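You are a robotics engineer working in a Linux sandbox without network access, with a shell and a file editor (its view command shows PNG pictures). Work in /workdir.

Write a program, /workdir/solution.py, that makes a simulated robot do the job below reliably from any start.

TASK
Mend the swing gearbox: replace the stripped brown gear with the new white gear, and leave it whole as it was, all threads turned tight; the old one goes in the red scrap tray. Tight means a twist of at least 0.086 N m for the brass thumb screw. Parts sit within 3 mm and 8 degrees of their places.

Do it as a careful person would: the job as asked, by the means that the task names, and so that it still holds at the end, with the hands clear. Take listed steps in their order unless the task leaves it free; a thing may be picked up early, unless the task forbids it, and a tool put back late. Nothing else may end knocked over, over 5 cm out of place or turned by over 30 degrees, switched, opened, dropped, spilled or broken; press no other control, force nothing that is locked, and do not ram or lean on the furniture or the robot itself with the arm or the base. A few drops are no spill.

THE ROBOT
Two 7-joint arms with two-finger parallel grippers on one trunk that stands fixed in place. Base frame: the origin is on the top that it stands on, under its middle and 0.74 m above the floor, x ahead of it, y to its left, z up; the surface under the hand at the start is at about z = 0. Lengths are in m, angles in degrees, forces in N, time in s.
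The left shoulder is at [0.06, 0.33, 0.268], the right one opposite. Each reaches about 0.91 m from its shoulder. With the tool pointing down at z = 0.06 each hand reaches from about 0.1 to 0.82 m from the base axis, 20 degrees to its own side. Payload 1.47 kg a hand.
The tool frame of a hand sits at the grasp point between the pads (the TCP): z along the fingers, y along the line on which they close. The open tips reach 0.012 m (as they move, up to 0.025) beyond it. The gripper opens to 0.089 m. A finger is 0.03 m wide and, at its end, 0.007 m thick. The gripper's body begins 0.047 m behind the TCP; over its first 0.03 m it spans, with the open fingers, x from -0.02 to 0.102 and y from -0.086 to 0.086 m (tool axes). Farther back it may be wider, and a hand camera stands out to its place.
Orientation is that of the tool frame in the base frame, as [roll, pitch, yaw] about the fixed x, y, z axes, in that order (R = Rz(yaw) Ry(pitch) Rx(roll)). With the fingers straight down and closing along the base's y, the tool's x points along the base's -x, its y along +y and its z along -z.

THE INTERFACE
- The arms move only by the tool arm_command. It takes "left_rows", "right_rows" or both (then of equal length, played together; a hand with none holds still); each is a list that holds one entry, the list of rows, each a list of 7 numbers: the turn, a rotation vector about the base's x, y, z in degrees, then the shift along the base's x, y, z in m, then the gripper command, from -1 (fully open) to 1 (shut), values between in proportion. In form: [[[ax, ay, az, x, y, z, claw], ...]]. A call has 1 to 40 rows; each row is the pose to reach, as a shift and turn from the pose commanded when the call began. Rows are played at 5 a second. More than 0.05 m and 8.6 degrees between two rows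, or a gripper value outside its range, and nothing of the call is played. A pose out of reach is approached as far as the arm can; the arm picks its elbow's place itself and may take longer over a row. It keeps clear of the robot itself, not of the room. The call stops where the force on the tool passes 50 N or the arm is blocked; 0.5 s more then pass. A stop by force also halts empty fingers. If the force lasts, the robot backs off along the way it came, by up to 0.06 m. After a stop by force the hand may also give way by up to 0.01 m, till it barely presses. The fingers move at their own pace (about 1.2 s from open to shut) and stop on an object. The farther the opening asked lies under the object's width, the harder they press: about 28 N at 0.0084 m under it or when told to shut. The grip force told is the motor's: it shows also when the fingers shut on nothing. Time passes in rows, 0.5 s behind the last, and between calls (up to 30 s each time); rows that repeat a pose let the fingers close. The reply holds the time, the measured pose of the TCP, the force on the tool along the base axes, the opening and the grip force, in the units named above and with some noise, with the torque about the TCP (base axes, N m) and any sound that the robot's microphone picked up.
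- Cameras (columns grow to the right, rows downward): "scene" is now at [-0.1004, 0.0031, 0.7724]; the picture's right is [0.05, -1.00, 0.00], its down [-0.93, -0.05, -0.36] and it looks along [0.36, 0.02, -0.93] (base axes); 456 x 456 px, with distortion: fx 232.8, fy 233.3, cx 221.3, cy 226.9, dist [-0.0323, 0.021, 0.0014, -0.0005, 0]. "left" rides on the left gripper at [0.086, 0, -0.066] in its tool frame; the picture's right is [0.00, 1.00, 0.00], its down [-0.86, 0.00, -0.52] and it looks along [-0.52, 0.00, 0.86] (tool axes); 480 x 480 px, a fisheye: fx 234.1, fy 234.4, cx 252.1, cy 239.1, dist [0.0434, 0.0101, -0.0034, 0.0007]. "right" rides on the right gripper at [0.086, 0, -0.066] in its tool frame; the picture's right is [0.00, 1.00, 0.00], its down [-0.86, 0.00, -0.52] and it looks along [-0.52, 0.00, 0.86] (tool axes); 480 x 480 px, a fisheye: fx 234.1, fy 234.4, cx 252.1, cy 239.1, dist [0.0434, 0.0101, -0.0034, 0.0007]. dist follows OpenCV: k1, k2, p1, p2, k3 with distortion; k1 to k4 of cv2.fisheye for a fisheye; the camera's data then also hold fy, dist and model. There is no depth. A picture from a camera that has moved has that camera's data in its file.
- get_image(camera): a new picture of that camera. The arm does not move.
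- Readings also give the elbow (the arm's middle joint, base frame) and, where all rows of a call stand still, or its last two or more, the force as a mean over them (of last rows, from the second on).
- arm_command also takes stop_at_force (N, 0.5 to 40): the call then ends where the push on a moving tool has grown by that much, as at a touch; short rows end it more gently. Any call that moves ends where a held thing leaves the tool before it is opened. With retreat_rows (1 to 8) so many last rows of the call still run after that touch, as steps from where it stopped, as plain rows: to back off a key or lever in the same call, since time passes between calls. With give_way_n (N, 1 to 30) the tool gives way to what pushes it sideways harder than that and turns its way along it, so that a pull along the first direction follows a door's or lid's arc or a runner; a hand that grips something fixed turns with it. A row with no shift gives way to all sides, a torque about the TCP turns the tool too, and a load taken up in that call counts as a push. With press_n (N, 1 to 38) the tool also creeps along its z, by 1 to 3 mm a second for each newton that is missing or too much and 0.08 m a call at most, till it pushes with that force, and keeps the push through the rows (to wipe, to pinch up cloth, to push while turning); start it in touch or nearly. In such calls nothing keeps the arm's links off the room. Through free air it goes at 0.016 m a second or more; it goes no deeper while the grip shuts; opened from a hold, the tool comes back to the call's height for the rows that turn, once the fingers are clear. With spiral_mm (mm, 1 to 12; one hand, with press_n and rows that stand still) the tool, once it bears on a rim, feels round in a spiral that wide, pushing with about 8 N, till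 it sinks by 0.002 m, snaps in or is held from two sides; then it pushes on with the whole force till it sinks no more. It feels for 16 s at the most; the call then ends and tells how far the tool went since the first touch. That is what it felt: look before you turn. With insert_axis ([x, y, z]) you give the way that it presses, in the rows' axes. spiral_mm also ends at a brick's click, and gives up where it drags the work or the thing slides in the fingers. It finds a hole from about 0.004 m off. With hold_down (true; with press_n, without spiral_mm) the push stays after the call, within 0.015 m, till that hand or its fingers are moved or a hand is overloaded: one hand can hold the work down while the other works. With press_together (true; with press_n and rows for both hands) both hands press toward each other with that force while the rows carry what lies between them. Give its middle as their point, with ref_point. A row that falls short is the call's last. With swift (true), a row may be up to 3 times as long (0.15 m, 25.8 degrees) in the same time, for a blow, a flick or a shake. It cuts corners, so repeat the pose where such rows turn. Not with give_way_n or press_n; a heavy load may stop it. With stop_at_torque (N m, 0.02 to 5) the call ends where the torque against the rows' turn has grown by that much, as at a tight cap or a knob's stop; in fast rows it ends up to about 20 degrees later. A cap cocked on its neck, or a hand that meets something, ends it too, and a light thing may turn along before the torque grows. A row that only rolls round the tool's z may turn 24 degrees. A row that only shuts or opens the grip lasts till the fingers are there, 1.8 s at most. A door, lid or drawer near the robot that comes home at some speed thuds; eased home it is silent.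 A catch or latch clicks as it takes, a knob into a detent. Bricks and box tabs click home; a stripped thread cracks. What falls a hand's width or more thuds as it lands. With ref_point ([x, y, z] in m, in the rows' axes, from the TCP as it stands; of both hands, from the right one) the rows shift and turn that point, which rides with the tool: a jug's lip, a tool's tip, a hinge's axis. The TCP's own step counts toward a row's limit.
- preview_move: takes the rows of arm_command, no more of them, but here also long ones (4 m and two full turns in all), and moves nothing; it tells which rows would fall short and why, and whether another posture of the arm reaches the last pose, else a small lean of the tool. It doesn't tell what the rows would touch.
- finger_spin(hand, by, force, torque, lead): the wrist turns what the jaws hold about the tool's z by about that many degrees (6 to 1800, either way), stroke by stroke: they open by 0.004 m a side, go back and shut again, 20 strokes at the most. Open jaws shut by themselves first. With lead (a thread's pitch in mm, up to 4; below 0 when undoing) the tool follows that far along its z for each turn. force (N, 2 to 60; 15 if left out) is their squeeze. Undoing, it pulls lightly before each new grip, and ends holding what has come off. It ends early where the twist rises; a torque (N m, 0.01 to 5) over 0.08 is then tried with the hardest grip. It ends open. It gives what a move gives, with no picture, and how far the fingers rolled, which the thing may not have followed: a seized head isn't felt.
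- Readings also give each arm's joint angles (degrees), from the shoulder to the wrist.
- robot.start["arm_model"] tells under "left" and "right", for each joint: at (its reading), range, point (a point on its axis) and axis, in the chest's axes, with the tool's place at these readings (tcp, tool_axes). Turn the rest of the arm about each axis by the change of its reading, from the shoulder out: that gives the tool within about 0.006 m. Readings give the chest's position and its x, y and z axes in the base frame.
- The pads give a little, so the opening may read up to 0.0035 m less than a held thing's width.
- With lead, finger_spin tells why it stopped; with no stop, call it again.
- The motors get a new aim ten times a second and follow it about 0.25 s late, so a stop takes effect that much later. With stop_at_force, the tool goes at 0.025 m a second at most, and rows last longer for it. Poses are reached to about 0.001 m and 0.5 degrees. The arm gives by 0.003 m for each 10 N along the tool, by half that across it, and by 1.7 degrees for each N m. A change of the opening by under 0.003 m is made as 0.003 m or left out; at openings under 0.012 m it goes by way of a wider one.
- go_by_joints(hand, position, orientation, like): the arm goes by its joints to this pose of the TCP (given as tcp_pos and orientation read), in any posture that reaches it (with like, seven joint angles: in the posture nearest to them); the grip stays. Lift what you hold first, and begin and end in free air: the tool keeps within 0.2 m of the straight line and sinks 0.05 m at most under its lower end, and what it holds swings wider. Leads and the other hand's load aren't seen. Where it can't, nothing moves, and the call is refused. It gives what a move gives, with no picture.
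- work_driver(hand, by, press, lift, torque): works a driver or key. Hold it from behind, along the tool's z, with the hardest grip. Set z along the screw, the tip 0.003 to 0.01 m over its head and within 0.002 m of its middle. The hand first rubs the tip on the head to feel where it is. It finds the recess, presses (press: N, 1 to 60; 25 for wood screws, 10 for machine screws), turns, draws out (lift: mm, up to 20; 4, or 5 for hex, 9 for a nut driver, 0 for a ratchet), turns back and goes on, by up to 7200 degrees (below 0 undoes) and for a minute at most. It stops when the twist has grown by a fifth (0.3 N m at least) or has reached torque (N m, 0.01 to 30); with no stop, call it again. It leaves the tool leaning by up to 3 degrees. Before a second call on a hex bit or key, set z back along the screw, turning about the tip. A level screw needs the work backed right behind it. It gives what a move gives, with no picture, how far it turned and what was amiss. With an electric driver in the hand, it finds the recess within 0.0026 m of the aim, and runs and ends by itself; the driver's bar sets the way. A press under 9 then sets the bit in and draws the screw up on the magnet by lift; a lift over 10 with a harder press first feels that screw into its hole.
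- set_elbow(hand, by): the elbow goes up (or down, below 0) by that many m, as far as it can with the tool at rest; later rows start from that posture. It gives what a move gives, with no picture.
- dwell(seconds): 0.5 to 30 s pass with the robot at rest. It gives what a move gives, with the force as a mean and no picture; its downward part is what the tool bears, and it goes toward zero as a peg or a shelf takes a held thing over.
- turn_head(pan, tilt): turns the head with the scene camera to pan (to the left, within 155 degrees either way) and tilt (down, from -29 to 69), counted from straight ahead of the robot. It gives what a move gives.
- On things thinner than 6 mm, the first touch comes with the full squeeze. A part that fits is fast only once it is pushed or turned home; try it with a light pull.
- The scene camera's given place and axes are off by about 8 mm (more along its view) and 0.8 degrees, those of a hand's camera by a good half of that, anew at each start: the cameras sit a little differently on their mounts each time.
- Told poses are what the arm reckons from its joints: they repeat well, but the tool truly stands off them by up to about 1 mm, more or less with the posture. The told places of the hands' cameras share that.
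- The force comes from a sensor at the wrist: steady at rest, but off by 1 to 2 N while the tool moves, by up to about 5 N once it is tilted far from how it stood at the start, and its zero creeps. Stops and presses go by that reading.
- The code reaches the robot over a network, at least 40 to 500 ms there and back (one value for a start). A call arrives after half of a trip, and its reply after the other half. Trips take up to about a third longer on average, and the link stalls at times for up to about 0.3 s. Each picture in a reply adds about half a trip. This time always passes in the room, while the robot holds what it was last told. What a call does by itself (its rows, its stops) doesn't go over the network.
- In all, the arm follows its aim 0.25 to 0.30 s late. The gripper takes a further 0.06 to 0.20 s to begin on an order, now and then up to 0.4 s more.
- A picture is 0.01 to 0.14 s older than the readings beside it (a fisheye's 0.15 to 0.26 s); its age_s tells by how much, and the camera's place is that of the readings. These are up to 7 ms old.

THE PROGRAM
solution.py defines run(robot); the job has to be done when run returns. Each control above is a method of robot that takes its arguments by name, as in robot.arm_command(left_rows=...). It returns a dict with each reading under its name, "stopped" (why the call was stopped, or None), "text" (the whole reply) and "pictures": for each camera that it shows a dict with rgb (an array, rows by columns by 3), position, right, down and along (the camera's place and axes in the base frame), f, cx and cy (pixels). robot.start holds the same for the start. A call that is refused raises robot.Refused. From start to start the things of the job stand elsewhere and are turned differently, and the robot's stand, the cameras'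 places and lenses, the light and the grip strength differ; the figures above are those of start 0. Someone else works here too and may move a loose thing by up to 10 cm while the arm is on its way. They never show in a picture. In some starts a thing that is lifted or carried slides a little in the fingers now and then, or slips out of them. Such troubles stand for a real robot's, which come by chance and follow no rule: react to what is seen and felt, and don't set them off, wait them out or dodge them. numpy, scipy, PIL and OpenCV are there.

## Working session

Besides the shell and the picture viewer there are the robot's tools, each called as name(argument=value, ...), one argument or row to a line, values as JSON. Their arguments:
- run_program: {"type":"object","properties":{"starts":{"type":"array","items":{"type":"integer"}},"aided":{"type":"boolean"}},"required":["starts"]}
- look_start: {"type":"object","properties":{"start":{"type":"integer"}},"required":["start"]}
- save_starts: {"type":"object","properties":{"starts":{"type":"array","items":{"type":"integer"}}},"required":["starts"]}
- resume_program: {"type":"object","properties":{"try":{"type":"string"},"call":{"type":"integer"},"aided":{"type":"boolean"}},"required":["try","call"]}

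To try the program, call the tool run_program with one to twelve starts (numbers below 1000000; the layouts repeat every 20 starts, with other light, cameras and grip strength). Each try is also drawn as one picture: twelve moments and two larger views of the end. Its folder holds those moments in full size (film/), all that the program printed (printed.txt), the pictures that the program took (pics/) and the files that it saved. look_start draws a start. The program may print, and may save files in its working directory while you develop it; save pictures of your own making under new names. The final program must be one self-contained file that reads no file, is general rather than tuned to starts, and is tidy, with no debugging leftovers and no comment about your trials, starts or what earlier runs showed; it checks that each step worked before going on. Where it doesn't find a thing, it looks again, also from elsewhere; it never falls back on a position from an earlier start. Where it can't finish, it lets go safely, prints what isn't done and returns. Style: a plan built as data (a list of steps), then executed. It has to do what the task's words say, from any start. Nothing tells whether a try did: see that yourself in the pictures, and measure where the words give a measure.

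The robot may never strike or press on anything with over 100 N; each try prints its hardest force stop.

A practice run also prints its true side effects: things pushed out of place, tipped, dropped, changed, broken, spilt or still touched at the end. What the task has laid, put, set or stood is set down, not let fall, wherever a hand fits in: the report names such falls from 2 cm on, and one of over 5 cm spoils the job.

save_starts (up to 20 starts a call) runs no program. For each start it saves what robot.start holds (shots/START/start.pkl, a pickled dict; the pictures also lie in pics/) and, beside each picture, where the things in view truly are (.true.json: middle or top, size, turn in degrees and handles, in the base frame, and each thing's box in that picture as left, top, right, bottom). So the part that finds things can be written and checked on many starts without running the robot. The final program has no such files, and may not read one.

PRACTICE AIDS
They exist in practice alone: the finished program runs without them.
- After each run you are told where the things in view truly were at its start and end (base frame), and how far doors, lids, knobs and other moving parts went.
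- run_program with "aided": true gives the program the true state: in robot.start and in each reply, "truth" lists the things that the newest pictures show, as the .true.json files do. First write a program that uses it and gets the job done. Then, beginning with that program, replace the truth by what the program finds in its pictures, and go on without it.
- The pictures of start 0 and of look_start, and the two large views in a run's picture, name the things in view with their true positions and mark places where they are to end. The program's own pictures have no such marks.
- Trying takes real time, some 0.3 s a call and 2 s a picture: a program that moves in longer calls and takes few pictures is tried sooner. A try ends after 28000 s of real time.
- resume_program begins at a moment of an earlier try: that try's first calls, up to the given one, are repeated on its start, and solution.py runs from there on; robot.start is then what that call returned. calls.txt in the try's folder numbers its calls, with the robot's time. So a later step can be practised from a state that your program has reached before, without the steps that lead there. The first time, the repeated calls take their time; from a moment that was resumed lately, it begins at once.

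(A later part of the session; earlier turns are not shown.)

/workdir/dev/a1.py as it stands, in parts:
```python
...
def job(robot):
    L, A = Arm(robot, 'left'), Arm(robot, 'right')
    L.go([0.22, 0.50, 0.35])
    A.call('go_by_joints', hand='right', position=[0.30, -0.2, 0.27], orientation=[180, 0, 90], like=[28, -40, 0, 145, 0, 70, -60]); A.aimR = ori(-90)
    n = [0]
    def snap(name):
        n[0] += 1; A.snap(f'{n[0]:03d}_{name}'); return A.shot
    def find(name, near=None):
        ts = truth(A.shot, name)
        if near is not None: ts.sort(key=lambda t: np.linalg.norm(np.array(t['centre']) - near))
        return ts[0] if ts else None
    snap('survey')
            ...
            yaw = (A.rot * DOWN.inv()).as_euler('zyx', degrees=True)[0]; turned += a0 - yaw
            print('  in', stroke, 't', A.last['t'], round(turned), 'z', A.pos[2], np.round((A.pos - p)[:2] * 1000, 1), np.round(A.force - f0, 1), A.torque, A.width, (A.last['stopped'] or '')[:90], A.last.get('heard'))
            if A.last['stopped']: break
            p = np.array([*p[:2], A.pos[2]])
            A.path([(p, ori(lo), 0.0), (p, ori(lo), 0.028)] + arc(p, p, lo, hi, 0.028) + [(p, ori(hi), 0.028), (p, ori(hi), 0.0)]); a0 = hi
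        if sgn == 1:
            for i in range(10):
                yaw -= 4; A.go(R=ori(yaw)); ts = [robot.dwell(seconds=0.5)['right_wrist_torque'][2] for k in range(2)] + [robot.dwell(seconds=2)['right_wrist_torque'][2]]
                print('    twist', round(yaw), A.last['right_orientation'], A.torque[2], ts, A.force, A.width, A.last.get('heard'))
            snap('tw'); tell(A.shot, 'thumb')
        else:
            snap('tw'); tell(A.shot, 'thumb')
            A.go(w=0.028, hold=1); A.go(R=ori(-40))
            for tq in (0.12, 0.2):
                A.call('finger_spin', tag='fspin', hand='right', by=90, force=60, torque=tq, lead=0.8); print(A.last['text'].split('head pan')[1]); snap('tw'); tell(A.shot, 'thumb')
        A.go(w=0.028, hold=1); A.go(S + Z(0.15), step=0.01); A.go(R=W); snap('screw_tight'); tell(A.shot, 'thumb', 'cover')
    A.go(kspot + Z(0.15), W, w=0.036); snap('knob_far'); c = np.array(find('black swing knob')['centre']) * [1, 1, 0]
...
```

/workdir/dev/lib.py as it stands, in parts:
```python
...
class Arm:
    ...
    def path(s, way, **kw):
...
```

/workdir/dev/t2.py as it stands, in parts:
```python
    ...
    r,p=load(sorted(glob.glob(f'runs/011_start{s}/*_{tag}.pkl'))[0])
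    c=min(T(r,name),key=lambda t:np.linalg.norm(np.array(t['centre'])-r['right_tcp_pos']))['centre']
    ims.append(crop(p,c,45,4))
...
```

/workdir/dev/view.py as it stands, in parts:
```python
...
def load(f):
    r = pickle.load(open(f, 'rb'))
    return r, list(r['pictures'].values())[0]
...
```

View /workdir/v/a.png

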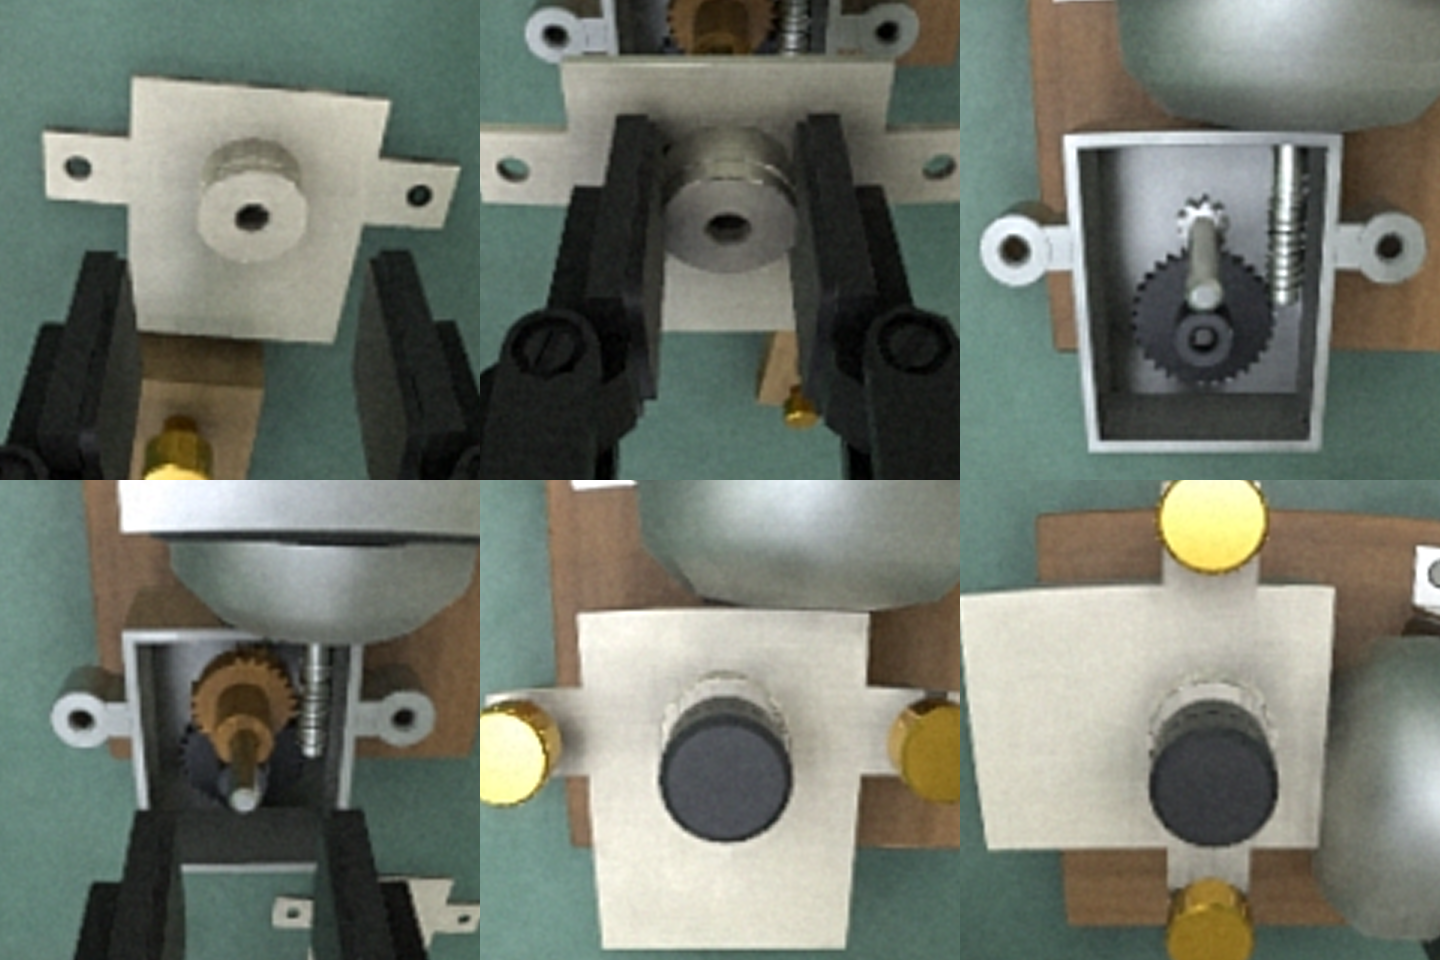

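View /workdir/v/b.png

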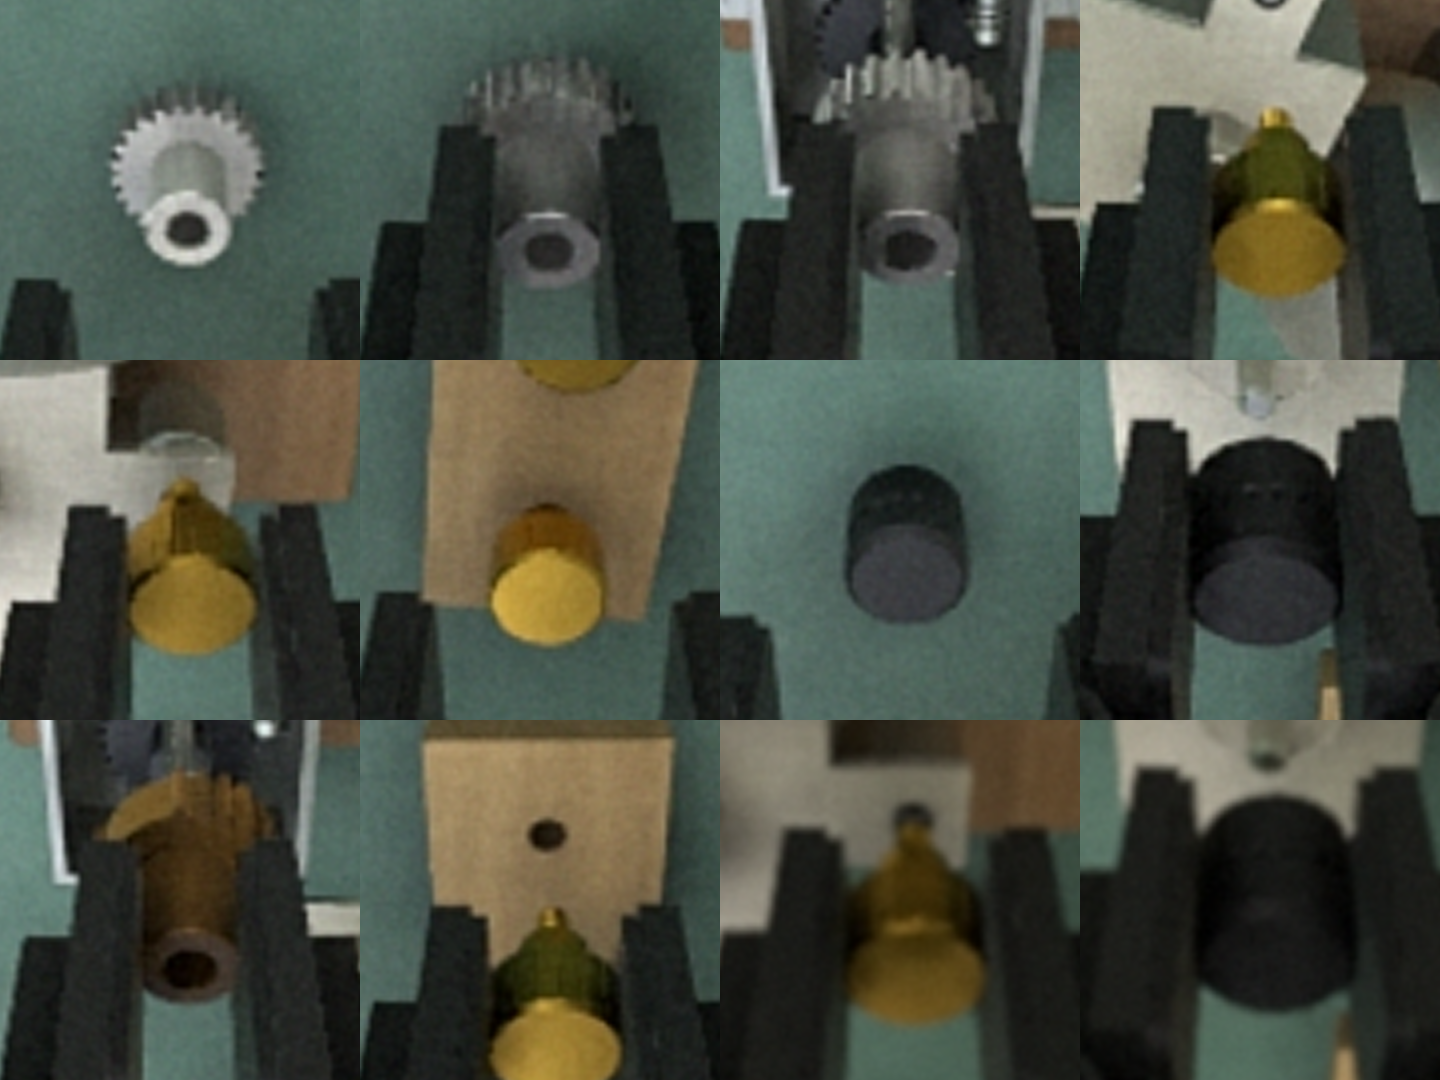

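```bash
cd /workdir; mkdir -p src; cat > src/00_head.py <<'E'
"""Mend the swing gearbox: swap the stripped brown gear for the new white one.

The right arm does the job. Its hand camera finds every thing by laying the outline of a
simple solid model on the edges in the picture. Lengths are in m, angles in degrees and
poses are 4 x 4 matrices in the robot's base frame.
"""
from dataclasses import dataclass, field

import cv2
import numpy as np
from scipy import ndimage
from scipy.spatial.transform import Rotation


class Trouble(Exception):
    """A step could not be done."""


# ---------------------------------------------------------------------------- poses

def shift(x=0.0, y=0.0, z=0.0):
    pose = np.eye(4)
    pose[:3, 3] = x, y, z
    return pose


def turn(x=0.0, y=0.0, z=0.0):
    """The pose that turns by this rotation vector."""
    pose = np.eye(4)
    pose[:3, :3] = cv2.Rodrigues(np.radians([x, y, z]))[0]
    return pose


def inverse(pose):
    return np.linalg.inv(pose)


def carried(pose, points):
    """Points of a frame, given in the frame that the pose is counted in."""
    return np.asarray(points, float) @ pose[:3, :3].T + pose[:3, 3]


def turn_between(a, b):
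    """The rotation vector, about the base's axes, that leads from pose a to pose b."""
    return Rotation.from_matrix(b[:3, :3] @ a[:3, :3].T).as_rotvec(degrees=True)


def blend(a, b, share):
    """The pose at this share of the straight way from a to b."""
    pose = turn(*share * turn_between(a, b)) @ a
    pose[:3, 3] = a[:3, 3] + share * (b[:3, 3] - a[:3, 3])
    return pose


def at_height(pose, z):
    return shift(z=z - pose[2, 3]) @ pose


def heading(pose):
    """Where the pose's x axis points, seen from above."""
    return float(np.degrees(np.arctan2(pose[1, 0], pose[0, 0])))


def lean(pose):
    """The angle between the pose's z axis and straight up."""
    return float(np.degrees(np.arccos(np.clip(pose[2, 2], -1, 1))))


def apart(a, b):
    """The distance between two poses, seen from above."""
    return float(np.linalg.norm(a[:2, 3] - b[:2, 3]))


def wrapped(angle):
    return (angle + 180.0) % 360.0 - 180.0


def tool(position, yaw, tilt=0.0):
    """A tool pose with the fingers down, facing yaw; a tilt above 0 lowers the camera behind them."""
    return shift(*position) @ turn(z=yaw) @ turn(y=180.0 - tilt)

E
cat > src/10_shapes.py <<'E'

# ---------------------------------------------------------------------------- solid models

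@dataclass
class Cylinder:
    radius: float
    low: float
    high: float
    x: float = 0.0
    y: float = 0.0

    def depth(self, points):
        """How deep the points lie inside; below 0 outside."""
        across = self.radius - np.hypot(points[:, 0] - self.x, points[:, 1] - self.y)
        return np.minimum(across, np.minimum(points[:, 2] - self.low, self.high - points[:, 2]))

    def entry(self, eye, rays, trim):
        """How far along each ray it is met; infinite where it is missed."""
        offset = eye[:2] - (self.x, self.y)
        square = rays[:, 0] ** 2 + rays[:, 1] ** 2 + 1e-12
        middle = -(rays[:, :2] @ offset) / square
        half = middle ** 2 - (offset @ offset - (self.radius - trim) ** 2) / square
        ends = (np.array([[self.low + trim], [self.high - trim]]) - eye[2]) / (rays[:, 2] + 1e-12)
        first = np.maximum(middle - np.sqrt(np.abs(half)), ends.min(0))
        last = np.minimum(middle + np.sqrt(np.abs(half)), ends.max(0))
        return np.where((half > 0) & (first < last) & (last > 0), first, np.inf)

    def edges(self):
        return [circle(self.radius, z, self.x, self.y) for z in (self.low, self.high)]

    def flanks(self, eye):
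        """The two lines along which its side turns out of sight."""
        offset = eye[:2] - (self.x, self.y)
        reach = np.linalg.norm(offset)
        if reach <= self.radius:
            return []
        angles = np.arctan2(offset[1], offset[0]) + np.arccos(self.radius / reach) * np.array([-1, 1])
        feet = np.c_[self.x + self.radius * np.cos(angles), self.y + self.radius * np.sin(angles)]
        return [line([*foot, self.low], [*foot, self.high]) for foot in feet]


@dataclass
class Box:
    low: tuple
    high: tuple

    def depth(self, points):
        return np.minimum(points - self.low, self.high - points).min(1)

    def entry(self, eye, rays, trim):
        ends = (np.array([np.add(self.low, trim), np.subtract(self.high, trim)]) - eye)[:, None] / (rays + 1e-12)
        first, last = ends.min(0).max(1), ends.max(0).min(1)
        return np.where((first < last) & (last > 0), first, np.inf)

    def edges(self):
        corners = np.array([[x, y, z] for x, y, z in np.ndindex(2, 2, 2)])
        places = np.where(corners, self.high, self.low)
        return [line(places[i], places[j]) for i in range(8) for j in range(i)
                if np.abs(corners[i] - corners[j]).sum() == 1]

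    def flanks(self, eye):
        return []


def circle(radius, z, x=0.0, y=0.0):
    """Points on a level circle, each followed by the circle's direction there."""
    angles = np.linspace(0, 2 * np.pi, int(np.clip(radius * 4000, 14, 48)), endpoint=False)
    cos, sin, flat = np.cos(angles), np.sin(angles), np.zeros_like(angles)
    return np.c_[x + radius * cos, y + radius * sin, z + flat, -sin, cos, flat]


def line(a, b):
    """Points on a line, each followed by its direction."""
    way = np.subtract(b, a)
    length = np.linalg.norm(way)
    count = int(length / 0.002)
    shares = (np.arange(count)[:, None] + 0.5) / max(count, 1)
    return np.c_[a + shares * way, np.tile(way / length, (count, 1))]


class Shape:
    """A body made of cylinders and boxes, with the rims of its holes as marks."""

    def __init__(self, solids, marks=()):
        self.solids = solids
        edges = [self._outer(edge, solid) for solid in solids for edge in solid.edges()]
        self.edges = np.vstack([*edges, *marks])

    def _outer(self, edge, owner):
        for solid in self.solids:
            if solid is not owner:
                edge = edge[solid.depth(edge[:, :3]) < -1e-4]
        return edge

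    def outline(self, eye):
        """All lines that may show as edges from the eye, hidden or not."""
        return np.vstack([self.edges, *(flank for solid in self.solids for flank in solid.flanks(eye))])

    def entry(self, pose, rays, trim=0.0):
        """How far along rays from the origin the body at this pose is met."""
        eye, rays = inverse(pose)[:3, 3], rays @ pose[:3, :3]
        return np.min([solid.entry(eye, rays, trim) for solid in self.solids], axis=0)

E
cat > src/20_view.py <<'E'

# ---------------------------------------------------------------------------- pictures

class View:
    """A picture of the hand camera, a fisheye, with the way the hand stood for it."""

    def __init__(self, picture, opening):
        self.rgb = cv2.GaussianBlur(picture["rgb"].astype(np.float32), (0, 0), 0.7)
        self.focal = np.array([picture["f"], picture["fy"]])
        self.centre = np.array([picture["cx"], picture["cy"]])
        self.lens = np.asarray(picture["dist"], float)
        self.told = camera_pose(picture)
        self.camera = self.told
        self.hand = hand_shape(opening)
        self.hand_pose = np.eye(4)

    def mounted(self, mount, error):
        """Takes in where the camera is meant to sit on the tool, and how far it sits off that."""
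        self.tool = self.told @ inverse(mount)
        self.camera = self.told @ error
        self.hand_pose = inverse(mount @ error)
        return self

    def _bent(self, angle):
        return angle * np.polyval([*self.lens[::-1], 1.0], angle ** 2)

    def pixels(self, points):
        """The pixels of points that are given in the camera's frame."""
        aside = np.maximum(np.linalg.norm(points[..., :2], axis=-1, keepdims=True), 1e-9)
        angle = np.minimum(np.arctan2(aside, points[..., 2:]), 1.6)
        return self.centre + self.focal * points[..., :2] * self._bent(angle) / aside

    def rays(self, pixels):
        """The unit rays through pixels, in the camera's frame."""
        flat = (pixels - self.centre) / self.focal
        bent = np.maximum(np.linalg.norm(flat, axis=-1, keepdims=True), 1e-9)
        angles = np.linspace(0, 1.6, 400)
        angle = np.interp(bent, self._bent(angles), angles)
        return np.concatenate([flat / bent * np.sin(angle), np.cos(angle)], axis=-1)

    def project(self, points):
        return self.pixels(carried(inverse(self.camera), points))

    def inside(self, pixels):
        """Which pixels lie well within the picture and the lens's circle."""
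        size = self.rgb.shape[1::-1]
        framed = np.all((pixels > 5) & (pixels < np.subtract(size, 6)), axis=-1)
        return framed & (np.linalg.norm((pixels - self.centre) / self.focal, axis=-1) < 1.08)

    def contour(self, scene):
        """For each body of a scene in the camera's frame: its edge points in sight, and their directions."""
        found = []
        for shape, pose in scene:
            outline = shape.outline(inverse(pose)[:3, 3])
            points = carried(pose, outline[:, :3])
            distance = np.linalg.norm(points, axis=1)
            rays = points / distance[:, None]
            seen = self.inside(self.pixels(points))
            seen &= self.hand.entry(self.hand_pose, rays, -0.0005) > distance
            for other, other_pose in scene:
                seen &= other.entry(other_pose, rays, 0.00005) > distance
            found.append(outline[seen])
        return found

    def normals(self, outline, pose):
        """The pixels of outline points, and the picture's direction across the outline at each."""
        pixels = self.pixels(carried(pose, outline[:, :3]))
        along = self.pixels(carried(pose, outline[:, :3] + 1e-4 * outline[:, 3:])) - pixels
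        along /= np.maximum(np.linalg.norm(along, axis=1, keepdims=True), 1e-9)
        return pixels, along[:, ::-1] * (1, -1)

    def contrast(self, pixels, normals, offsets):
        """The change of colour per pixel across each line point, at these offsets from it."""
        def colours(at):
            spots = pixels[:, None] + normals[:, None] * at[None, :, None]
            beside = normals[:, None, ::-1] * (0.8, -0.8)
            return sample(self.rgb, spots + beside) + sample(self.rgb, spots - beside)
        return np.linalg.norm(colours(offsets + 0.6) - colours(offsets - 0.6), axis=-1) / 2.4


def camera_pose(picture):
    pose = shift(*picture["position"])
    pose[:3, :3] = Rotation.from_matrix(np.c_[picture["right"], picture["down"], picture["along"]]).as_matrix()
    return pose


def sample(image, pixels):
    pixels = pixels.astype(np.float32)
    return cv2.remap(image, pixels[..., 0], pixels[..., 1], cv2.INTER_LINEAR)


@dataclass
class Fit:
    values: np.ndarray
    support: float


def nearest_edges(view, pixels, normals, reach):
    """For each outline point: the offset of the likeliest edge within about reach pixels, and its weight."""
    offsets = np.arange(-2 * reach - 1, 2 * reach + 1.01, 0.5)
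    contrast = view.contrast(pixels, normals, offsets)
    before, here, after = contrast[:, :-2], contrast[:, 1:-1], contrast[:, 2:]
    merit = np.where((here > before) & (here >= after), here / (here + 12), 0.0)
    merit *= np.exp(-0.5 * (offsets[1:-1] / reach) ** 2)
    best = np.arange(len(pixels)), merit.argmax(1)
    fine = 0.25 * (after - before)[best] / np.maximum((2 * here - before - after)[best], 1e-6)
    weight = np.where(merit[best] > 0, np.clip((here[best] - 2) / 8, 0, 1), 0.0)
    return offsets[1:-1][best[1]] + np.clip(fine, -0.25, 0.25), weight


def fit_outline(views, scene, start, spread, reaches=(4, 3, 2, 1.5, 1, 1)):
    """Moves the values from start till the outlines of scene(values, view) lie on the views' edges.

    The scene is a list of shapes with their poses in the camera's frame. Spread tells how far
    each value may be off. The fit's support is the share of the outline that found an edge.
    """
    start, spread = np.array(start, float), np.array(spread, float)
    values, support = start.copy(), 0.0
    for reach in reaches:
        slopes, gaps, weights = [], [], []
        for view in views:
            bodies = scene(values, view)
            nudged = [scene(values + 0.01 * step, view) for step in np.diag(spread)]
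            for index, outline in enumerate(view.contour(bodies)):
                if len(outline) == 0:
                    continue
                pixels, normals = view.normals(outline, bodies[index][1])
                moves = [view.pixels(carried(other[index][1], outline[:, :3])) - pixels for other in nudged]
                gap, weight = nearest_edges(view, pixels, normals, reach)
                slopes.append(100 * np.sum(np.array(moves) * normals, axis=-1).T)
                gaps.append(gap)
                weights.append(weight)
        if not gaps:
            return Fit(values, 0.0)
        slope, gap, weight = np.vstack(slopes), np.concatenate(gaps), np.concatenate(weights)
        step = np.zeros(len(values))
        for _ in range(6):
            trust = weight / (1 + ((gap - slope @ step) / (0.5 * reach)) ** 2) ** 2
            normal = slope.T @ (slope * trust[:, None]) + np.eye(len(values))
            step = np.linalg.solve(normal, slope.T @ (gap * trust) - (values - start) / spread)
        values = values + step * spread
        support = float(np.mean(weight * (np.abs(gap - slope @ step) < 0.7)))
    return Fit(values, support)

E
cat > src/15_things.py <<'E'

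# ---------------------------------------------------------------------------- the hand and the things

def tip_reach(opening):
    """How far the fingertips stand beyond the TCP at this opening."""
    return float(np.interp(opening, [0, 0.012, 0.026, 0.035, 0.05, 0.089], [0.0245, 0.0253, 0.0253, 0.0246, 0.023, 0.0124]))


def hand_shape(opening):
    """The parts of the hand that show in its camera, in the tool frame."""
    tip, gap = tip_reach(opening), opening / 2
    solids = [Box((-0.03, -0.1, -0.09), (0.03, 0.1, -0.04))]
    for side in (-1, 1):
        for inner, outer, end in ((gap, gap + 0.008, tip), (gap + 0.004, gap + 0.018, tip - 0.02), (gap + 0.004, gap + 0.05, tip - 0.042)):
            near, far = sorted((side * inner, side * outer))
            solids.append(Box((-0.015, near, -0.06), (0.015, far, end)))
    return Shape(solids)


KNOB = Shape([Cylinder(0.010, 0, 0.020)])
SCREW = Shape([Cylinder(0.002, 0, 0.008), Cylinder(0.0045, 0.008, 0.016), Cylinder(0.009, 0.016, 0.028)])
GEAR = Shape([Cylinder(0.012, 0, 0.010), Cylinder(0.007, 0.010, 0.026)], [circle(0.0033, 0.026), circle(0.0033, 0)])
COVER = Shape([Box((-0.026, -0.05, 0), (0.026, 0.024, 0.003)), Box((-0.048, -0.008, 0), (0.048, 0.008, 0.003)),
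               Cylinder(0.012, 0.003, 0.017)],
              [circle(0.0033, 0.017), circle(0.0026, 0.003, -0.04), circle(0.0026, 0.003, 0.04)])
BLOCK = Shape([Box((-0.04, -0.02, 0), (0.04, 0.02, 0.018))], [circle(0.0027, 0.018, -0.022), circle(0.0027, 0.018, 0.022)])

E
cat > dev/dv.py <<'E'
"""dev helpers: loads src/*.py"""
import glob, pickle, sys, os
_src=''.join(open(f).read() for f in sorted(glob.glob('/workdir/src/*.py')))
exec(compile(_src,'built','exec'))
def rec(s,tag,k=0):
    d=f'/workdir/runs/011_start{s}' if s!=0 else '/workdir/runs/010_start0'
    fs=sorted(glob.glob(f'{d}/[0-9][0-9][0-9]_{tag}.pkl'))
    if len(fs)<=k: return None
    return pickle.load(open(fs[k],'rb'))
def tpose(r):
    p=shift(*r['right_tcp_pos']); p[:3,:3]=Rotation.from_euler('xyz',r['right_orientation'],degrees=True).as_matrix(); return p
def T(r,n,near=None):
    ts=[t for t in r['truth'] if t['name']==n and 'centre' in t]
    if near is not None: ts.sort(key=lambda t:np.linalg.norm(np.array(t['centre'])-near))
    return ts[0] if ts else None
def save(name, im): cv2.imwrite(name, np.ascontiguousarray(np.clip(im,0,255).astype(np.uint8)[:, :, ::-1]))
def grid(ims, n):
    while len(ims) % n: ims = ims + [np.zeros_like(ims[0])]
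    return np.vstack([np.hstack(ims[i:i + n]) for i in range(0, len(ims), n)])
def draw(view, bodies, at=None, half=80, s=3, hand=False, text=None):
    """bodies in the base frame"""
    sc=[(sh,inverse(view.camera)@p) for sh,p in bodies]
    u,v=view.project(at) if at is not None else (half,half)
    M=np.array([[s,0,s*(half-u)],[0,s,s*(half-v)]],float)
    im=cv2.warpAffine(np.clip(view.rgb,0,255).astype(np.uint8),M,(2*half*s,2*half*s),flags=cv2.INTER_CUBIC)
    pts=[view.pixels(carried(p,o[:,:3])) for (sh,p),o in zip(sc,view.contour(sc))]
    if hand: pts.append(view.pixels(carried(view.hand_pose,view.hand.edges[:,:3])))
    for P in pts:
        for q in P@M[:,:2].T+M[:,2]:
            if np.all(np.abs(q)<5000): cv2.circle(im,(int(round(q[0]*16)),int(round(q[1]*16))),14,(255,0,255),-1,cv2.LINE_AA,4)
    if text: cv2.putText(im,text,(3,14),0,0.45,(255,255,0),1,cv2.LINE_AA)
    return im
STARTS=(0,2,3,5,6,8,10,18,19)
E
cat > dev/t3.py <<'E'
import sys; sys.path.insert(0,'dev')
from dv import *
import time
for s in STARTS:
    ms=[]
    for i in range(6):
        r=rec(s,f'cal{i}'); m=inverse(tpose(r))@camera_pose(r['pictures']['right']); ms.append([*m[:3,3]*1000,*Rotation.from_matrix(m[:3,:3]).as_rotvec(degrees=True)])
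    print(s,np.round(np.mean(ms,0),2),np.round(np.std(ms,0),2))
st=pickle.load(open('shots/3/start.pkl','rb')); m=inverse(tpose(st))@camera_pose(st['pictures']['right']); print(np.round(m,4)); print(st['arm_model']['right'])
E
python dev/t3.py
```

```text
0 [ 8.678e+01  2.000e-02 -6.652e+01 -2.439e+01 -2.439e+01  8.761e+01] [0.16 0.29 0.11 0.05 0.04 0.04]
2 [ 8.636e+01  8.000e-02 -6.625e+01 -2.443e+01 -2.440e+01  8.764e+01] [0.16 0.13 0.19 0.05 0.06 0.06]
3 [ 86.73   0.31 -66.34 -24.49 -24.37  87.61] [0.24 0.34 0.11 0.07 0.13 0.05]
5 [ 86.72   0.1  -66.43 -24.39 -24.49  87.61] [0.2  0.37 0.08 0.05 0.03 0.05]
6 [ 86.38   0.19 -66.33 -24.42 -24.44  87.61] [0.38 0.21 0.17 0.03 0.04 0.05]
8 [ 86.48   0.1  -66.3  -24.48 -24.35  87.63] [0.19 0.23 0.26 0.07 0.14 0.03]
10 [ 86.5   -0.11 -66.34 -24.38 -24.39  87.6 ] [0.41 0.18 0.07 0.04 0.06 0.04]
18 [ 86.62   0.15 -66.43 -24.36 -24.42  87.57] [0.21 0.22 0.19 0.02 0.03 0.03]
19 [ 86.33  -0.15 -66.39 -24.4  -24.39  87.6 ] [0.17 0.46 0.11 0.04 0.03 0.02]
[[-6.000e-04 -8.549e-01 -5.189e-01  8.670e-02]
 [ 1.000e+00 -1.000e-03  4.000e-04  2.000e-04]
 [-9.000e-04 -5.189e-01  8.549e-01 -6.660e-02]
 [ 0.000e+00  0.000e+00  0.000e+00  1.000e+00]]
{'at': [70.43, -50.49, -40.22, 130.76, -30.02, 91.74, -138.83], 'range': [[-175.0, 175.0], [-116.0, 118.0], [-175.0, 175.0], [-3.0, 181.0], [-175.0, 175.0], [-95.0, 178.0], [-175.0, 175.0]], 'point': [[0.06, -0.33, 0.0], [0.06, -0.33, 0.0], [-0.0157, -0.543, 0.1864], [0.0248, -0.5303, 0.2174], [0.3065, -0.3356, 0.2951], [0.3065, -0.3356, 0.2951], [0.3639, -0.2857, 0.1981]], 'axis': [[0.0, 0.0, 1.0], [-0.9422, 0.335, 0.0], [-0.2585, -0.7269, 0.6362], [-0.5818, 0.6429, 0.4982], [0.7528, 0.6575, 0.0308], [-0.6577, 0.7532, -0.0022], [0.0018, -0.0014, -1.0]], 'slides': [False, False, False, False, False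, False, False], 'tcp': [0.3641, -0.2859, 0.0483], 'tool_axes': [[-1.0, 0.0008, -0.0018], [0.0008, 1.0, -0.0014], [0.0018, -0.0014, -1.0]]}
```

```bash
cd /workdir; cat >> dev/dv.py <<'E'
MOUNT=shift(0.0865,0,-0.0664); MOUNT[:3,:3]=np.array([[0,-0.8551,-0.5185],[1,0,0],[0,-0.5185,0.8551]]); MOUNT[:3,:3]=Rotation.from_matrix(MOUNT[:3,:3]).as_matrix()
def mkview(r,err=np.eye(4)): return View(r['pictures']['right'],r['right_grip_width']).mounted(MOUNT,err)
def errpose(v): return shift(*v[:3])@turn(*v[3:6])
def assembled(g): return [(COVER,g@shift(z=0.072)),(KNOB,g@shift(z=0.095)),(SCREW,g@shift(-0.04,0,0.067)),(SCREW,g@shift(0.04,0,0.067))]
E
cat > dev/t4.py <<'E'
import sys; sys.path.insert(0,'dev')
from dv import *
import time
ims=[]; out={}
for s in STARTS:
    t0=time.time()
    rs=[rec(s,f'cal{i}') for i in range(6)]; vs=[mkview(r) for r in rs]
    G=np.array(T(rs[0],'black swing knob')['centre'])
    # per view: where the gearbox seems to be
    def scene(x,v): 
        c=inverse(v.told@errpose(x)); return [(sh,c@p) for sh,p in assembled(shift(x[6],x[7],0)@turn(z=x[8]))]
    f=fit_outline(vs,scene,[0]*6+[G[0],G[1],0],[.005]*3+[.7]*3+[.005,.005,3],reaches=(10,8,6,4,3,2,1.5,1,1))
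    x=f.values; out[s]=x
    print(s,np.round(x[:3]*1000,2),np.round(x[3:6],2),np.round((x[6:8]-G[:2])*1000,2),round(x[8],2),round(f.support,2),round(time.time()-t0,1))
    res=[]
    for v in vs:
        v.mounted(MOUNT,errpose(x))
        g=fit_outline([v],lambda y,v:[(sh,inverse(v.camera)@p) for sh,p in assembled(shift(*y[:3])@turn(z=y[3]))],[x[6],x[7],0,x[8]],[.003,.003,.003,2],reaches=(2,1,1))
        res.append(np.round((g.values[:3]-[x[6],x[7],0])*1000,1).tolist())
    print('     ',res)
    if s in (2,5):
        for v in vs[:6:2]+[vs[5]]: ims.append(draw(v,assembled(shift(x[6],x[7],0)@turn(z=x[8])),[*G[:2],0.085],90,2,hand=True))
pickle.dump(out,open('dev/cal.pkl','wb'))
save('v/a.png',grid(ims,4))
E
python dev/t4.py
```

```text
0 [-0.29  4.31 -4.83] [0.4  0.62 0.05] [-0.25  0.5 ] 0.1 0.47 0.5
      [[-0.1, -0.3, -0.4], [-0.0, 0.0, 0.3], [0.1, -0.0, -0.3], [0.1, -0.7, -0.9], [0.2, -0.0, -0.5], [0.1, 0.0, 0.1]]
2 [-2.42  2.05  4.72] [ 0.18 -0.01  0.04] [-0.42 -0.65] -0.22 0.39 0.5
      [[-0.1, -0.3, -0.4], [0.1, 0.0, -0.3], [0.2, 0.1, 0.5], [0.4, -0.6, -0.8], [-0.1, 0.0, 0.1], [-0.0, 0.0, 0.0]]
3 [-3.32  4.17 -2.27] [ 0.92  0.38 -0.38] [0.79 0.67] 0.01 0.5 0.4
      [[-0.0, -0.5, -0.7], [-0.2, 0.1, 0.3], [-0.4, -0.4, -0.9], [-0.0, 0.1, 0.1], [-0.5, -0.1, 0.7], [0.1, 0.1, -0.0]]
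5 [-2.    2.23 -2.95] [1.27 0.06 0.08] [-1.06  0.19] -0.04 0.53 0.5
      [[-0.0, -0.5, -0.3], [0.0, 0.1, 0.2], [0.0, -0.0, -0.1], [-0.0, -0.0, -0.4], [-0.0, 0.1, 0.0], [0.2, 0.0, -0.5]]
6 [ 2.95  1.67 -5.45] [-0.15  0.77  0.29] [ 0.22 -0.25] 0.08 0.51 0.4
      [[0.0, -0.5, -0.7], [-0.3, 0.2, 0.6], [0.0, -0.1, 0.3], [0.1, -0.1, -0.2], [0.2, -0.1, -0.3], [0.0, 0.1, 0.0]]
8 [-0.75  4.09  9.67] [ 0.57 -0.12 -0.18] [0.69 0.1 ] -0.07 0.52 0.4
      [[-0.1, -0.0, -0.3], [0.1, 0.2, 0.6], [-0.1, -0.1, -0.0], [0.1, -0.0, 0.4], [-0.1, 0.0, -0.1], [0.1, -0.0, -0.4]]
10 [ 0.91 -1.89 -1.25] [ 0.41  0.26 -0.15] [-0.24 -0.22] -0.17 0.49 0.4
      [[0.1, -0.3, -0.5], [-0.0, 0.1, 0.1], [0.1, 0.0, 0.4], [0.6, -0.6, -0.8], [0.2, -0.1, -0.4], [0.1, 0.1, -0.1]]
18 [-1.92  4.78 -8.64] [ 0.77  0.77 -0.52] [0.05 0.51] 0.09 0.5 0.4
      [[0.1, -0.4, -0.3], [0.2, 0.1, 0.8], [-0.1, 0.1, -0.3], [0.2, -0.2, -1.0], [-0.1, -0.0, -0.1], [0.3, 0.1, 0.3]]
19 [-1.86  1.65 -2.17] [ 0.41  0.68 -0.55] [ 0.29 -0.23] 0.27 0.47 0.4
      [[0.0, 0.0, 0.0], [-0.5, 0.0, 0.2], [0.1, 0.0, 0.0], [-0.1, -0.1, -0.2], [0.0, -0.0, -0.2], [0.3, 0.0, -0.1]]
```

View /workdir/v/a.png

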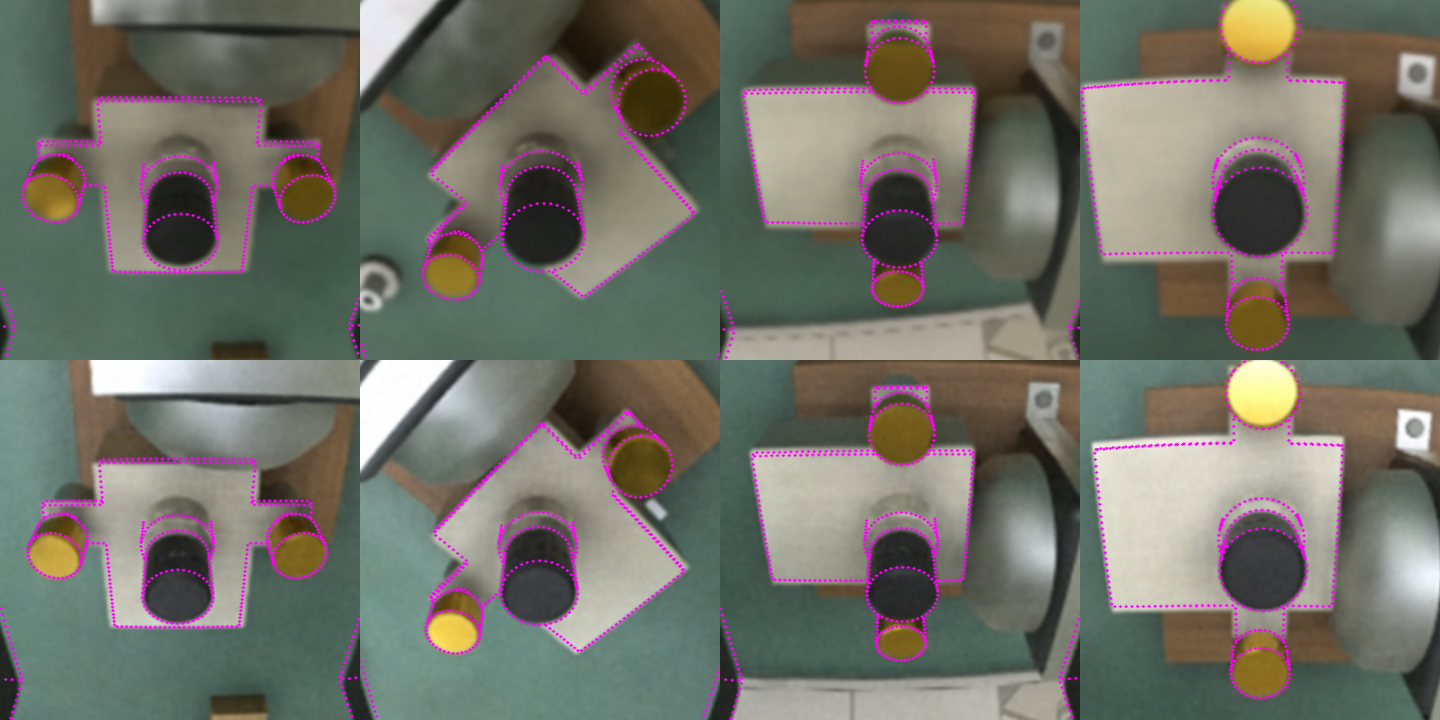

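```bash
cd /workdir; cat > dev/t5.py <<'E'
import sys; sys.path.insert(0,'dev')
from dv import *
D=dict(xl=-0.028,xr=0.028,yl=-0.05,yh=0.024,ex=0.048,ey=0.008,br=0.012,bh=0.017,kr=0.010,kl=0.095,kh=0.115,sr=0.009,sl=0.083,sh=0.095,sx=0.04)
def bodies(D,g):
    cov=Shape([Box((D['xl'],D['yl'],0),(D['xr'],D['yh'],0.003)),Box((-D['ex'],-D['ey'],0),(D['ex'],D['ey'],0.003)),Cylinder(D['br'],0.003,D['bh'])])
    kn=Shape([Cylinder(D['kr'],D['kl'],D['kh'])]); sc=Shape([Cylinder(0.0045,0.075,D['sl']),Cylinder(D['sr'],D['sl'],D['sh'])])
    return [(cov,g@shift(z=0.072)),(kn,g),(sc,g@shift(-D['sx'])),(sc,g@shift(D['sx']))]
data={}
cal=pickle.load(open('dev/cal.pkl','rb'))
for s in STARTS:
    rs=[rec(s,f'cal{i}') for i in range(6)]; data[s]=[mkview(r) for r in rs]
def score(D):
    B=bodies(D,np.eye(4)); tot=0
    for s,vs in data.items():
        x=cal[s]; g=shift(x[6],x[7],0)@turn(z=x[8])
        for v in vs:
            c=inverse(v.camera)@g; sc=[(sh,c@p) for sh,p in B]
            for (sh,p),o in zip(sc,v.contour(sc)):
                if len(o):
                    px,n=v.normals(o,p); k=v.contrast(px,n,np.array([0.]))[:,0]; tot+=np.sum(k/(k+25)-0.15)
    return tot
for it in range(3):
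    B=bodies(D,np.eye(4))
    for s,vs in data.items():
        def scene(x,v):
            c=inverse(v.told@errpose(x))@shift(x[6],x[7],0)@turn(z=x[8]); return [(sh,c@p) for sh,p in B]
        x0=cal[s].copy(); x0[:6]=0
        f=fit_outline(vs,scene,x0,[.005]*3+[.7]*3+[.005,.005,3],reaches=(10,8,6,4,3,2,1.5,1,1)); cal[s]=f.values
        for v in vs: v.mounted(MOUNT,errpose(f.values))
        if it==2: print(s,np.round(f.values[:3]*1000,2),np.round(f.values[3:6],2),np.round(f.values[6:8]*1000,2),round(f.values[8],2),round(f.support,2))
    for k in D:
        ds=np.arange(-5,6)*(0.0003 if it==0 else 0.0001); sc=[score({**D,k:D[k]+d}) for d in ds]; D[k]=round(D[k]+ds[int(np.argmax(sc))],5)
    print(D)
pickle.dump(cal,open('dev/cal.pkl','wb'))
E
time python dev/t5.py
```

```text
{'xl': np.float64(-0.028), 'xr': np.float64(0.028), 'yl': np.float64(-0.0503), 'yh': np.float64(0.0237), 'ex': np.float64(0.0483), 'ey': np.float64(0.0092), 'br': np.float64(0.012), 'bh': np.float64(0.017), 'kr': np.float64(0.0097), 'kl': np.float64(0.095), 'kh': np.float64(0.115), 'sr': np.float64(0.0087), 'sl': np.float64(0.0827), 'sh': np.float64(0.0947), 'sx': np.float64(0.04)}
{'xl': np.float64(-0.028), 'xr': np.float64(0.028), 'yl': np.float64(-0.0503), 'yh': np.float64(0.0237), 'ex': np.float64(0.0482), 'ey': np.float64(0.009), 'br': np.float64(0.012), 'bh': np.float64(0.017), 'kr': np.float64(0.0098), 'kl': np.float64(0.095), 'kh': np.float64(0.115), 'sr': np.float64(0.0086), 'sl': np.float64(0.0827), 'sh': np.float64(0.0947), 'sx': np.float64(0.0399)}
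0 [-0.04  3.48 -4.56] [0.15 0.54 0.09] [ 322.66 -119.31] 0.09 0.69
2 [-1.01  2.28  4.65] [ 0.3  -0.42 -0.17] [ 323.16 -120.28] -0.02 0.63
3 [-2.53  3.42 -1.4 ] [ 0.74  0.06 -0.47] [ 323.72 -119.09] -0.04 0.69
5 [-1.89  1.28 -2.4 ] [ 0.94 -0.01  0.05] [321.79 -19.73] 0.16 0.72
6 [ 3.57  1.37 -4.81] [-0.2   0.48  0.34] [273.04 -70.11] 0.02 0.71
8 [-0.81  3.07 10.34] [ 0.23 -0.06 -0.13] [273.71 -69.72] 0.0 0.69
10 [ 1.32 -2.62 -0.81] [ 0.22  0.08 -0.21] [ 322.7 -120. ] -0.17 0.69
18 [-1.62  3.07 -8.15] [ 0.25  0.65 -0.54] [ 323.   -119.29] 0.24 0.7
19 [-0.71  0.8  -1.77] [ 0.23  0.22 -0.32] [ 323.13 -169.89] -0.11 0.68
{'xl': np.float64(-0.028), 'xr': np.float64(0.028), 'yl': np.float64(-0.0503), 'yh': np.float64(0.0237), 'ex': np.float64(0.0482), 'ey': np.float64(0.009), 'br': np.float64(0.0121), 'bh': np.float64(0.017), 'kr': np.float64(0.0098), 'kl': np.float64(0.095), 'kh': np.float64(0.115), 'sr': np.float64(0.0085), 'sl': np.float64(0.0827), 'sh': np.float64(0.0947), 'sx': np.float64(0.04)}
real	1m36.738s
user	1m36.693s
sys	0m0.224s
```

```bash
cd /workdir; python - <<'E'
import re
s=open('src/15_things.py').read()
s=s.replace("KNOB = Shape([Cylinder(0.010, 0, 0.020)])","KNOB = Shape([Cylinder(0.0098, 0, 0.020)])")
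s=s.replace("Cylinder(0.0045, 0.008, 0.016), Cylinder(0.009, 0.016, 0.028)","Cylinder(0.0045, 0.008, 0.0157), Cylinder(0.0087, 0.0157, 0.0277)")
s=s.replace("Box((-0.026, -0.05, 0), (0.026, 0.024, 0.003)), Box((-0.048, -0.008, 0), (0.048, 0.008, 0.003))","Box((-0.028, -0.0503, 0), (0.028, 0.0237, 0.003)), Box((-0.0482, -0.009, 0), (0.0482, 0.009, 0.003))")
open('src/15_things.py','w').write(s)
E
cat > dev/t6.py <<'E'
import sys; sys.path.insert(0,'dev')
from dv import *
cal=pickle.load(open('dev/cal.pkl','rb'))
ims=[]
for s in STARTS:
    row=[]
    for tag,name,sh,h in (('knob_up','black swing knob',KNOB,0.01),('screw_over_block','brass thumb screw',SCREW,0.014),('cover_carried','cream gearbox cover',COVER,0.0085),('brown_up','stripped brown gear',GEAR,0.013),('white_over','white gear',GEAR,0.013)):
        r=rec(s,tag)
        if r is None or r['right_grip_width']<0.005: continue
        v=mkview(r,errpose(cal[s])); t=T(r,name,r['right_tcp_pos']); z=t['centre'][2]-h
        P0=shift(*v.tool[:2,3],z)
        f=fit_outline([v],lambda y,v:[(sh,inverse(v.camera)@shift(*y[:3])@P0@turn(*y[3:6]))],[0]*6,[.002,.002,.002,3,3,3],reaches=(3,2,1.5,1,1))
        P=shift(*f.values[:3])@P0@turn(*f.values[3:6])
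        print(s,tag,np.round(f.values[:3]*1000,1),np.round(f.values[3:],1),round(f.support,2),'truth',np.round((np.array(t['centre'])-v.tool[:3,3])[:2]*1000,1))
        if s in (2,5,18): ims.append(draw(v,[(sh,P)],P[:3,3]+[0,0,h],48,3,hand=True))
save('v/a.png',grid(ims,5))
E
python dev/t6.py
```

```text
0 knob_up [ 0.4 -0.1 -0.9] [-0.8 -0.9  0. ] 0.52 truth [ 0.5 -0.6]
0 screw_over_block [ 0.2 -1.1 -0.9] [ 2.1 -0.3  0. ] 0.75 truth [-0.3 -0.9]
0 cover_carried [-0.2 -0.2 -0.3] [ 0.1  0.1 -0.2] 0.7 truth [ -0.2 -13.2]
0 brown_up [0.6 0.1 0.3] [ 0.7 -0.9  0. ] 0.61 truth [-0.1 -0.3]
0 white_over [ 0.1 -0.2  0.6] [ 1.7 -0.2  0. ] 0.45 truth [ 0.9 -0.8]
2 knob_up [ 0.3  0.3 -0.8] [-0.6 -0.3 -0. ] 0.43 truth [ 0.  -0.3]
2 screw_over_block [ 0.6 -0.6 -0.8] [ 2.4 -0.9 -0. ] 0.69 truth [-0.1  0.1]
2 cover_carried [ 0.  -0.5  0.1] [-0.2 -0.1  0.1] 0.62 truth [ -0.4 -12.7]
2 brown_up [ 0.7  0.1 -0.2] [-0.2 -0.7  0. ] 0.51 truth [-0.3  0.2]
2 white_over [-0.8  0.7 -0.1] [0.5 1.3 0. ] 0.5 truth [ 0.4 -0.1]
3 knob_up [-0.  -0.1 -0.6] [-0.6  0.9 -0. ] 0.44 truth [-0.1 -0.3]
3 screw_over_block [ 0.2 -0.5 -1.2] [ 2.8  1.  -0. ] 0.77 truth [-1.1 -0.7]
3 cover_carried [ 0.2 -0.4 -0.7] [ 0.4  0.3 -0.3] 0.66 truth [ -0.2 -13.6]
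3 brown_up [ 0.5 -0.1  0.1] [ 0.2 -0.5 -0. ] 0.6 truth [-0.2 -0.3]
5 knob_up [ 0.1  0.1 -0.6] [-1.  -0.2  0. ] 0.52 truth [1.4 0.1]
5 screw_over_block [-0.1 -1.1 -0.7] [2.9 0.2 0. ] 0.8 truth [ 0.5 -1.1]
5 cover_carried [ 0.1 -0.   0.1] [-1.5 -0.1  0.2] 0.51 truth [  1.1 -14.9]
5 brown_up [ 0.2  0.8 -0.1] [ 1.  -0.3 -0. ] 0.71 truth [ 0.7 -0.1]
5 white_over [0.1 0.3 0.2] [ 0.2  0.1 -0. ] 0.61 truth [ 1.  -0.2]
6 knob_up [ 0.3 -0.5 -0.6] [-1.2 -0.6  0. ] 0.54 truth [0.  0.7]
8 knob_up [ 0.9 -0.6 -0.1] [-1.6 -1.1  0. ] 0.56 truth [-0.1 -0.7]
10 knob_up [-0.1  0.1  0.6] [ 2.1 -1.  -0. ] 0.56 truth [0.1 0.2]
10 screw_over_block [-0.2 -0.8  0.1] [ 1.7 -0.5  0. ] 0.75 truth [0.6 0.4]
10 cover_carried [-0.2 -0.4 -0.2] [ 0.7 -0.1 -0.5] 0.7 truth [  0.6 -13. ]
10 brown_up [-0.2 -0.6 -0.1] [ 0.6 -0.4 -0. ] 0.61 truth [0.5 0.7]
18 knob_up [0.2 0.2 0.2] [ 1.6 -2.1 -0. ] 0.49 truth [-0.5  0.1]
18 screw_over_block [ 0.5 -0.2 -0.8] [ 2.1 -0.7 -0. ] 0.66 truth [ 0.  -0.7]
18 cover_carried [ 0.3 -0.4  0.2] [ 0.1 -0.4  0.2] 0.64 truth [  0.2 -13.3]
18 brown_up [-0.1 -0.  -0.6] [-0.4  0.4  0. ] 0.57 truth [ 0.1 -0.2]
18 white_over [-0.3  0.6  0.2] [ 0.8  1.1 -0. ] 0.54 truth [ 0.  -0.4]
19 knob_up [ 0.6 -0.2 -0.6] [-0.9 -0.5  0. ] 0.54 truth [0.6 0.1]
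19 screw_over_block [ 0.8 -1.2 -0.4] [ 2.1 -1.4  0. ] 0.69 truth [ 0.1 -0.6]
19 cover_carried [ 0.2 -0.4 -0.1] [ 0.2 -0.3 -0.7] 0.68 truth [ -0.3 -13.2]
19 brown_up [ 0.3 -0.4  0.1] [ 0.2 -0.8 -0. ] 0.67 truth [0.1 0. ]
19 white_over [ 0.2 -0.   0.6] [ 0.1 -0.3  0. ] 0.6 truth [ 0.6 -0.6]
```

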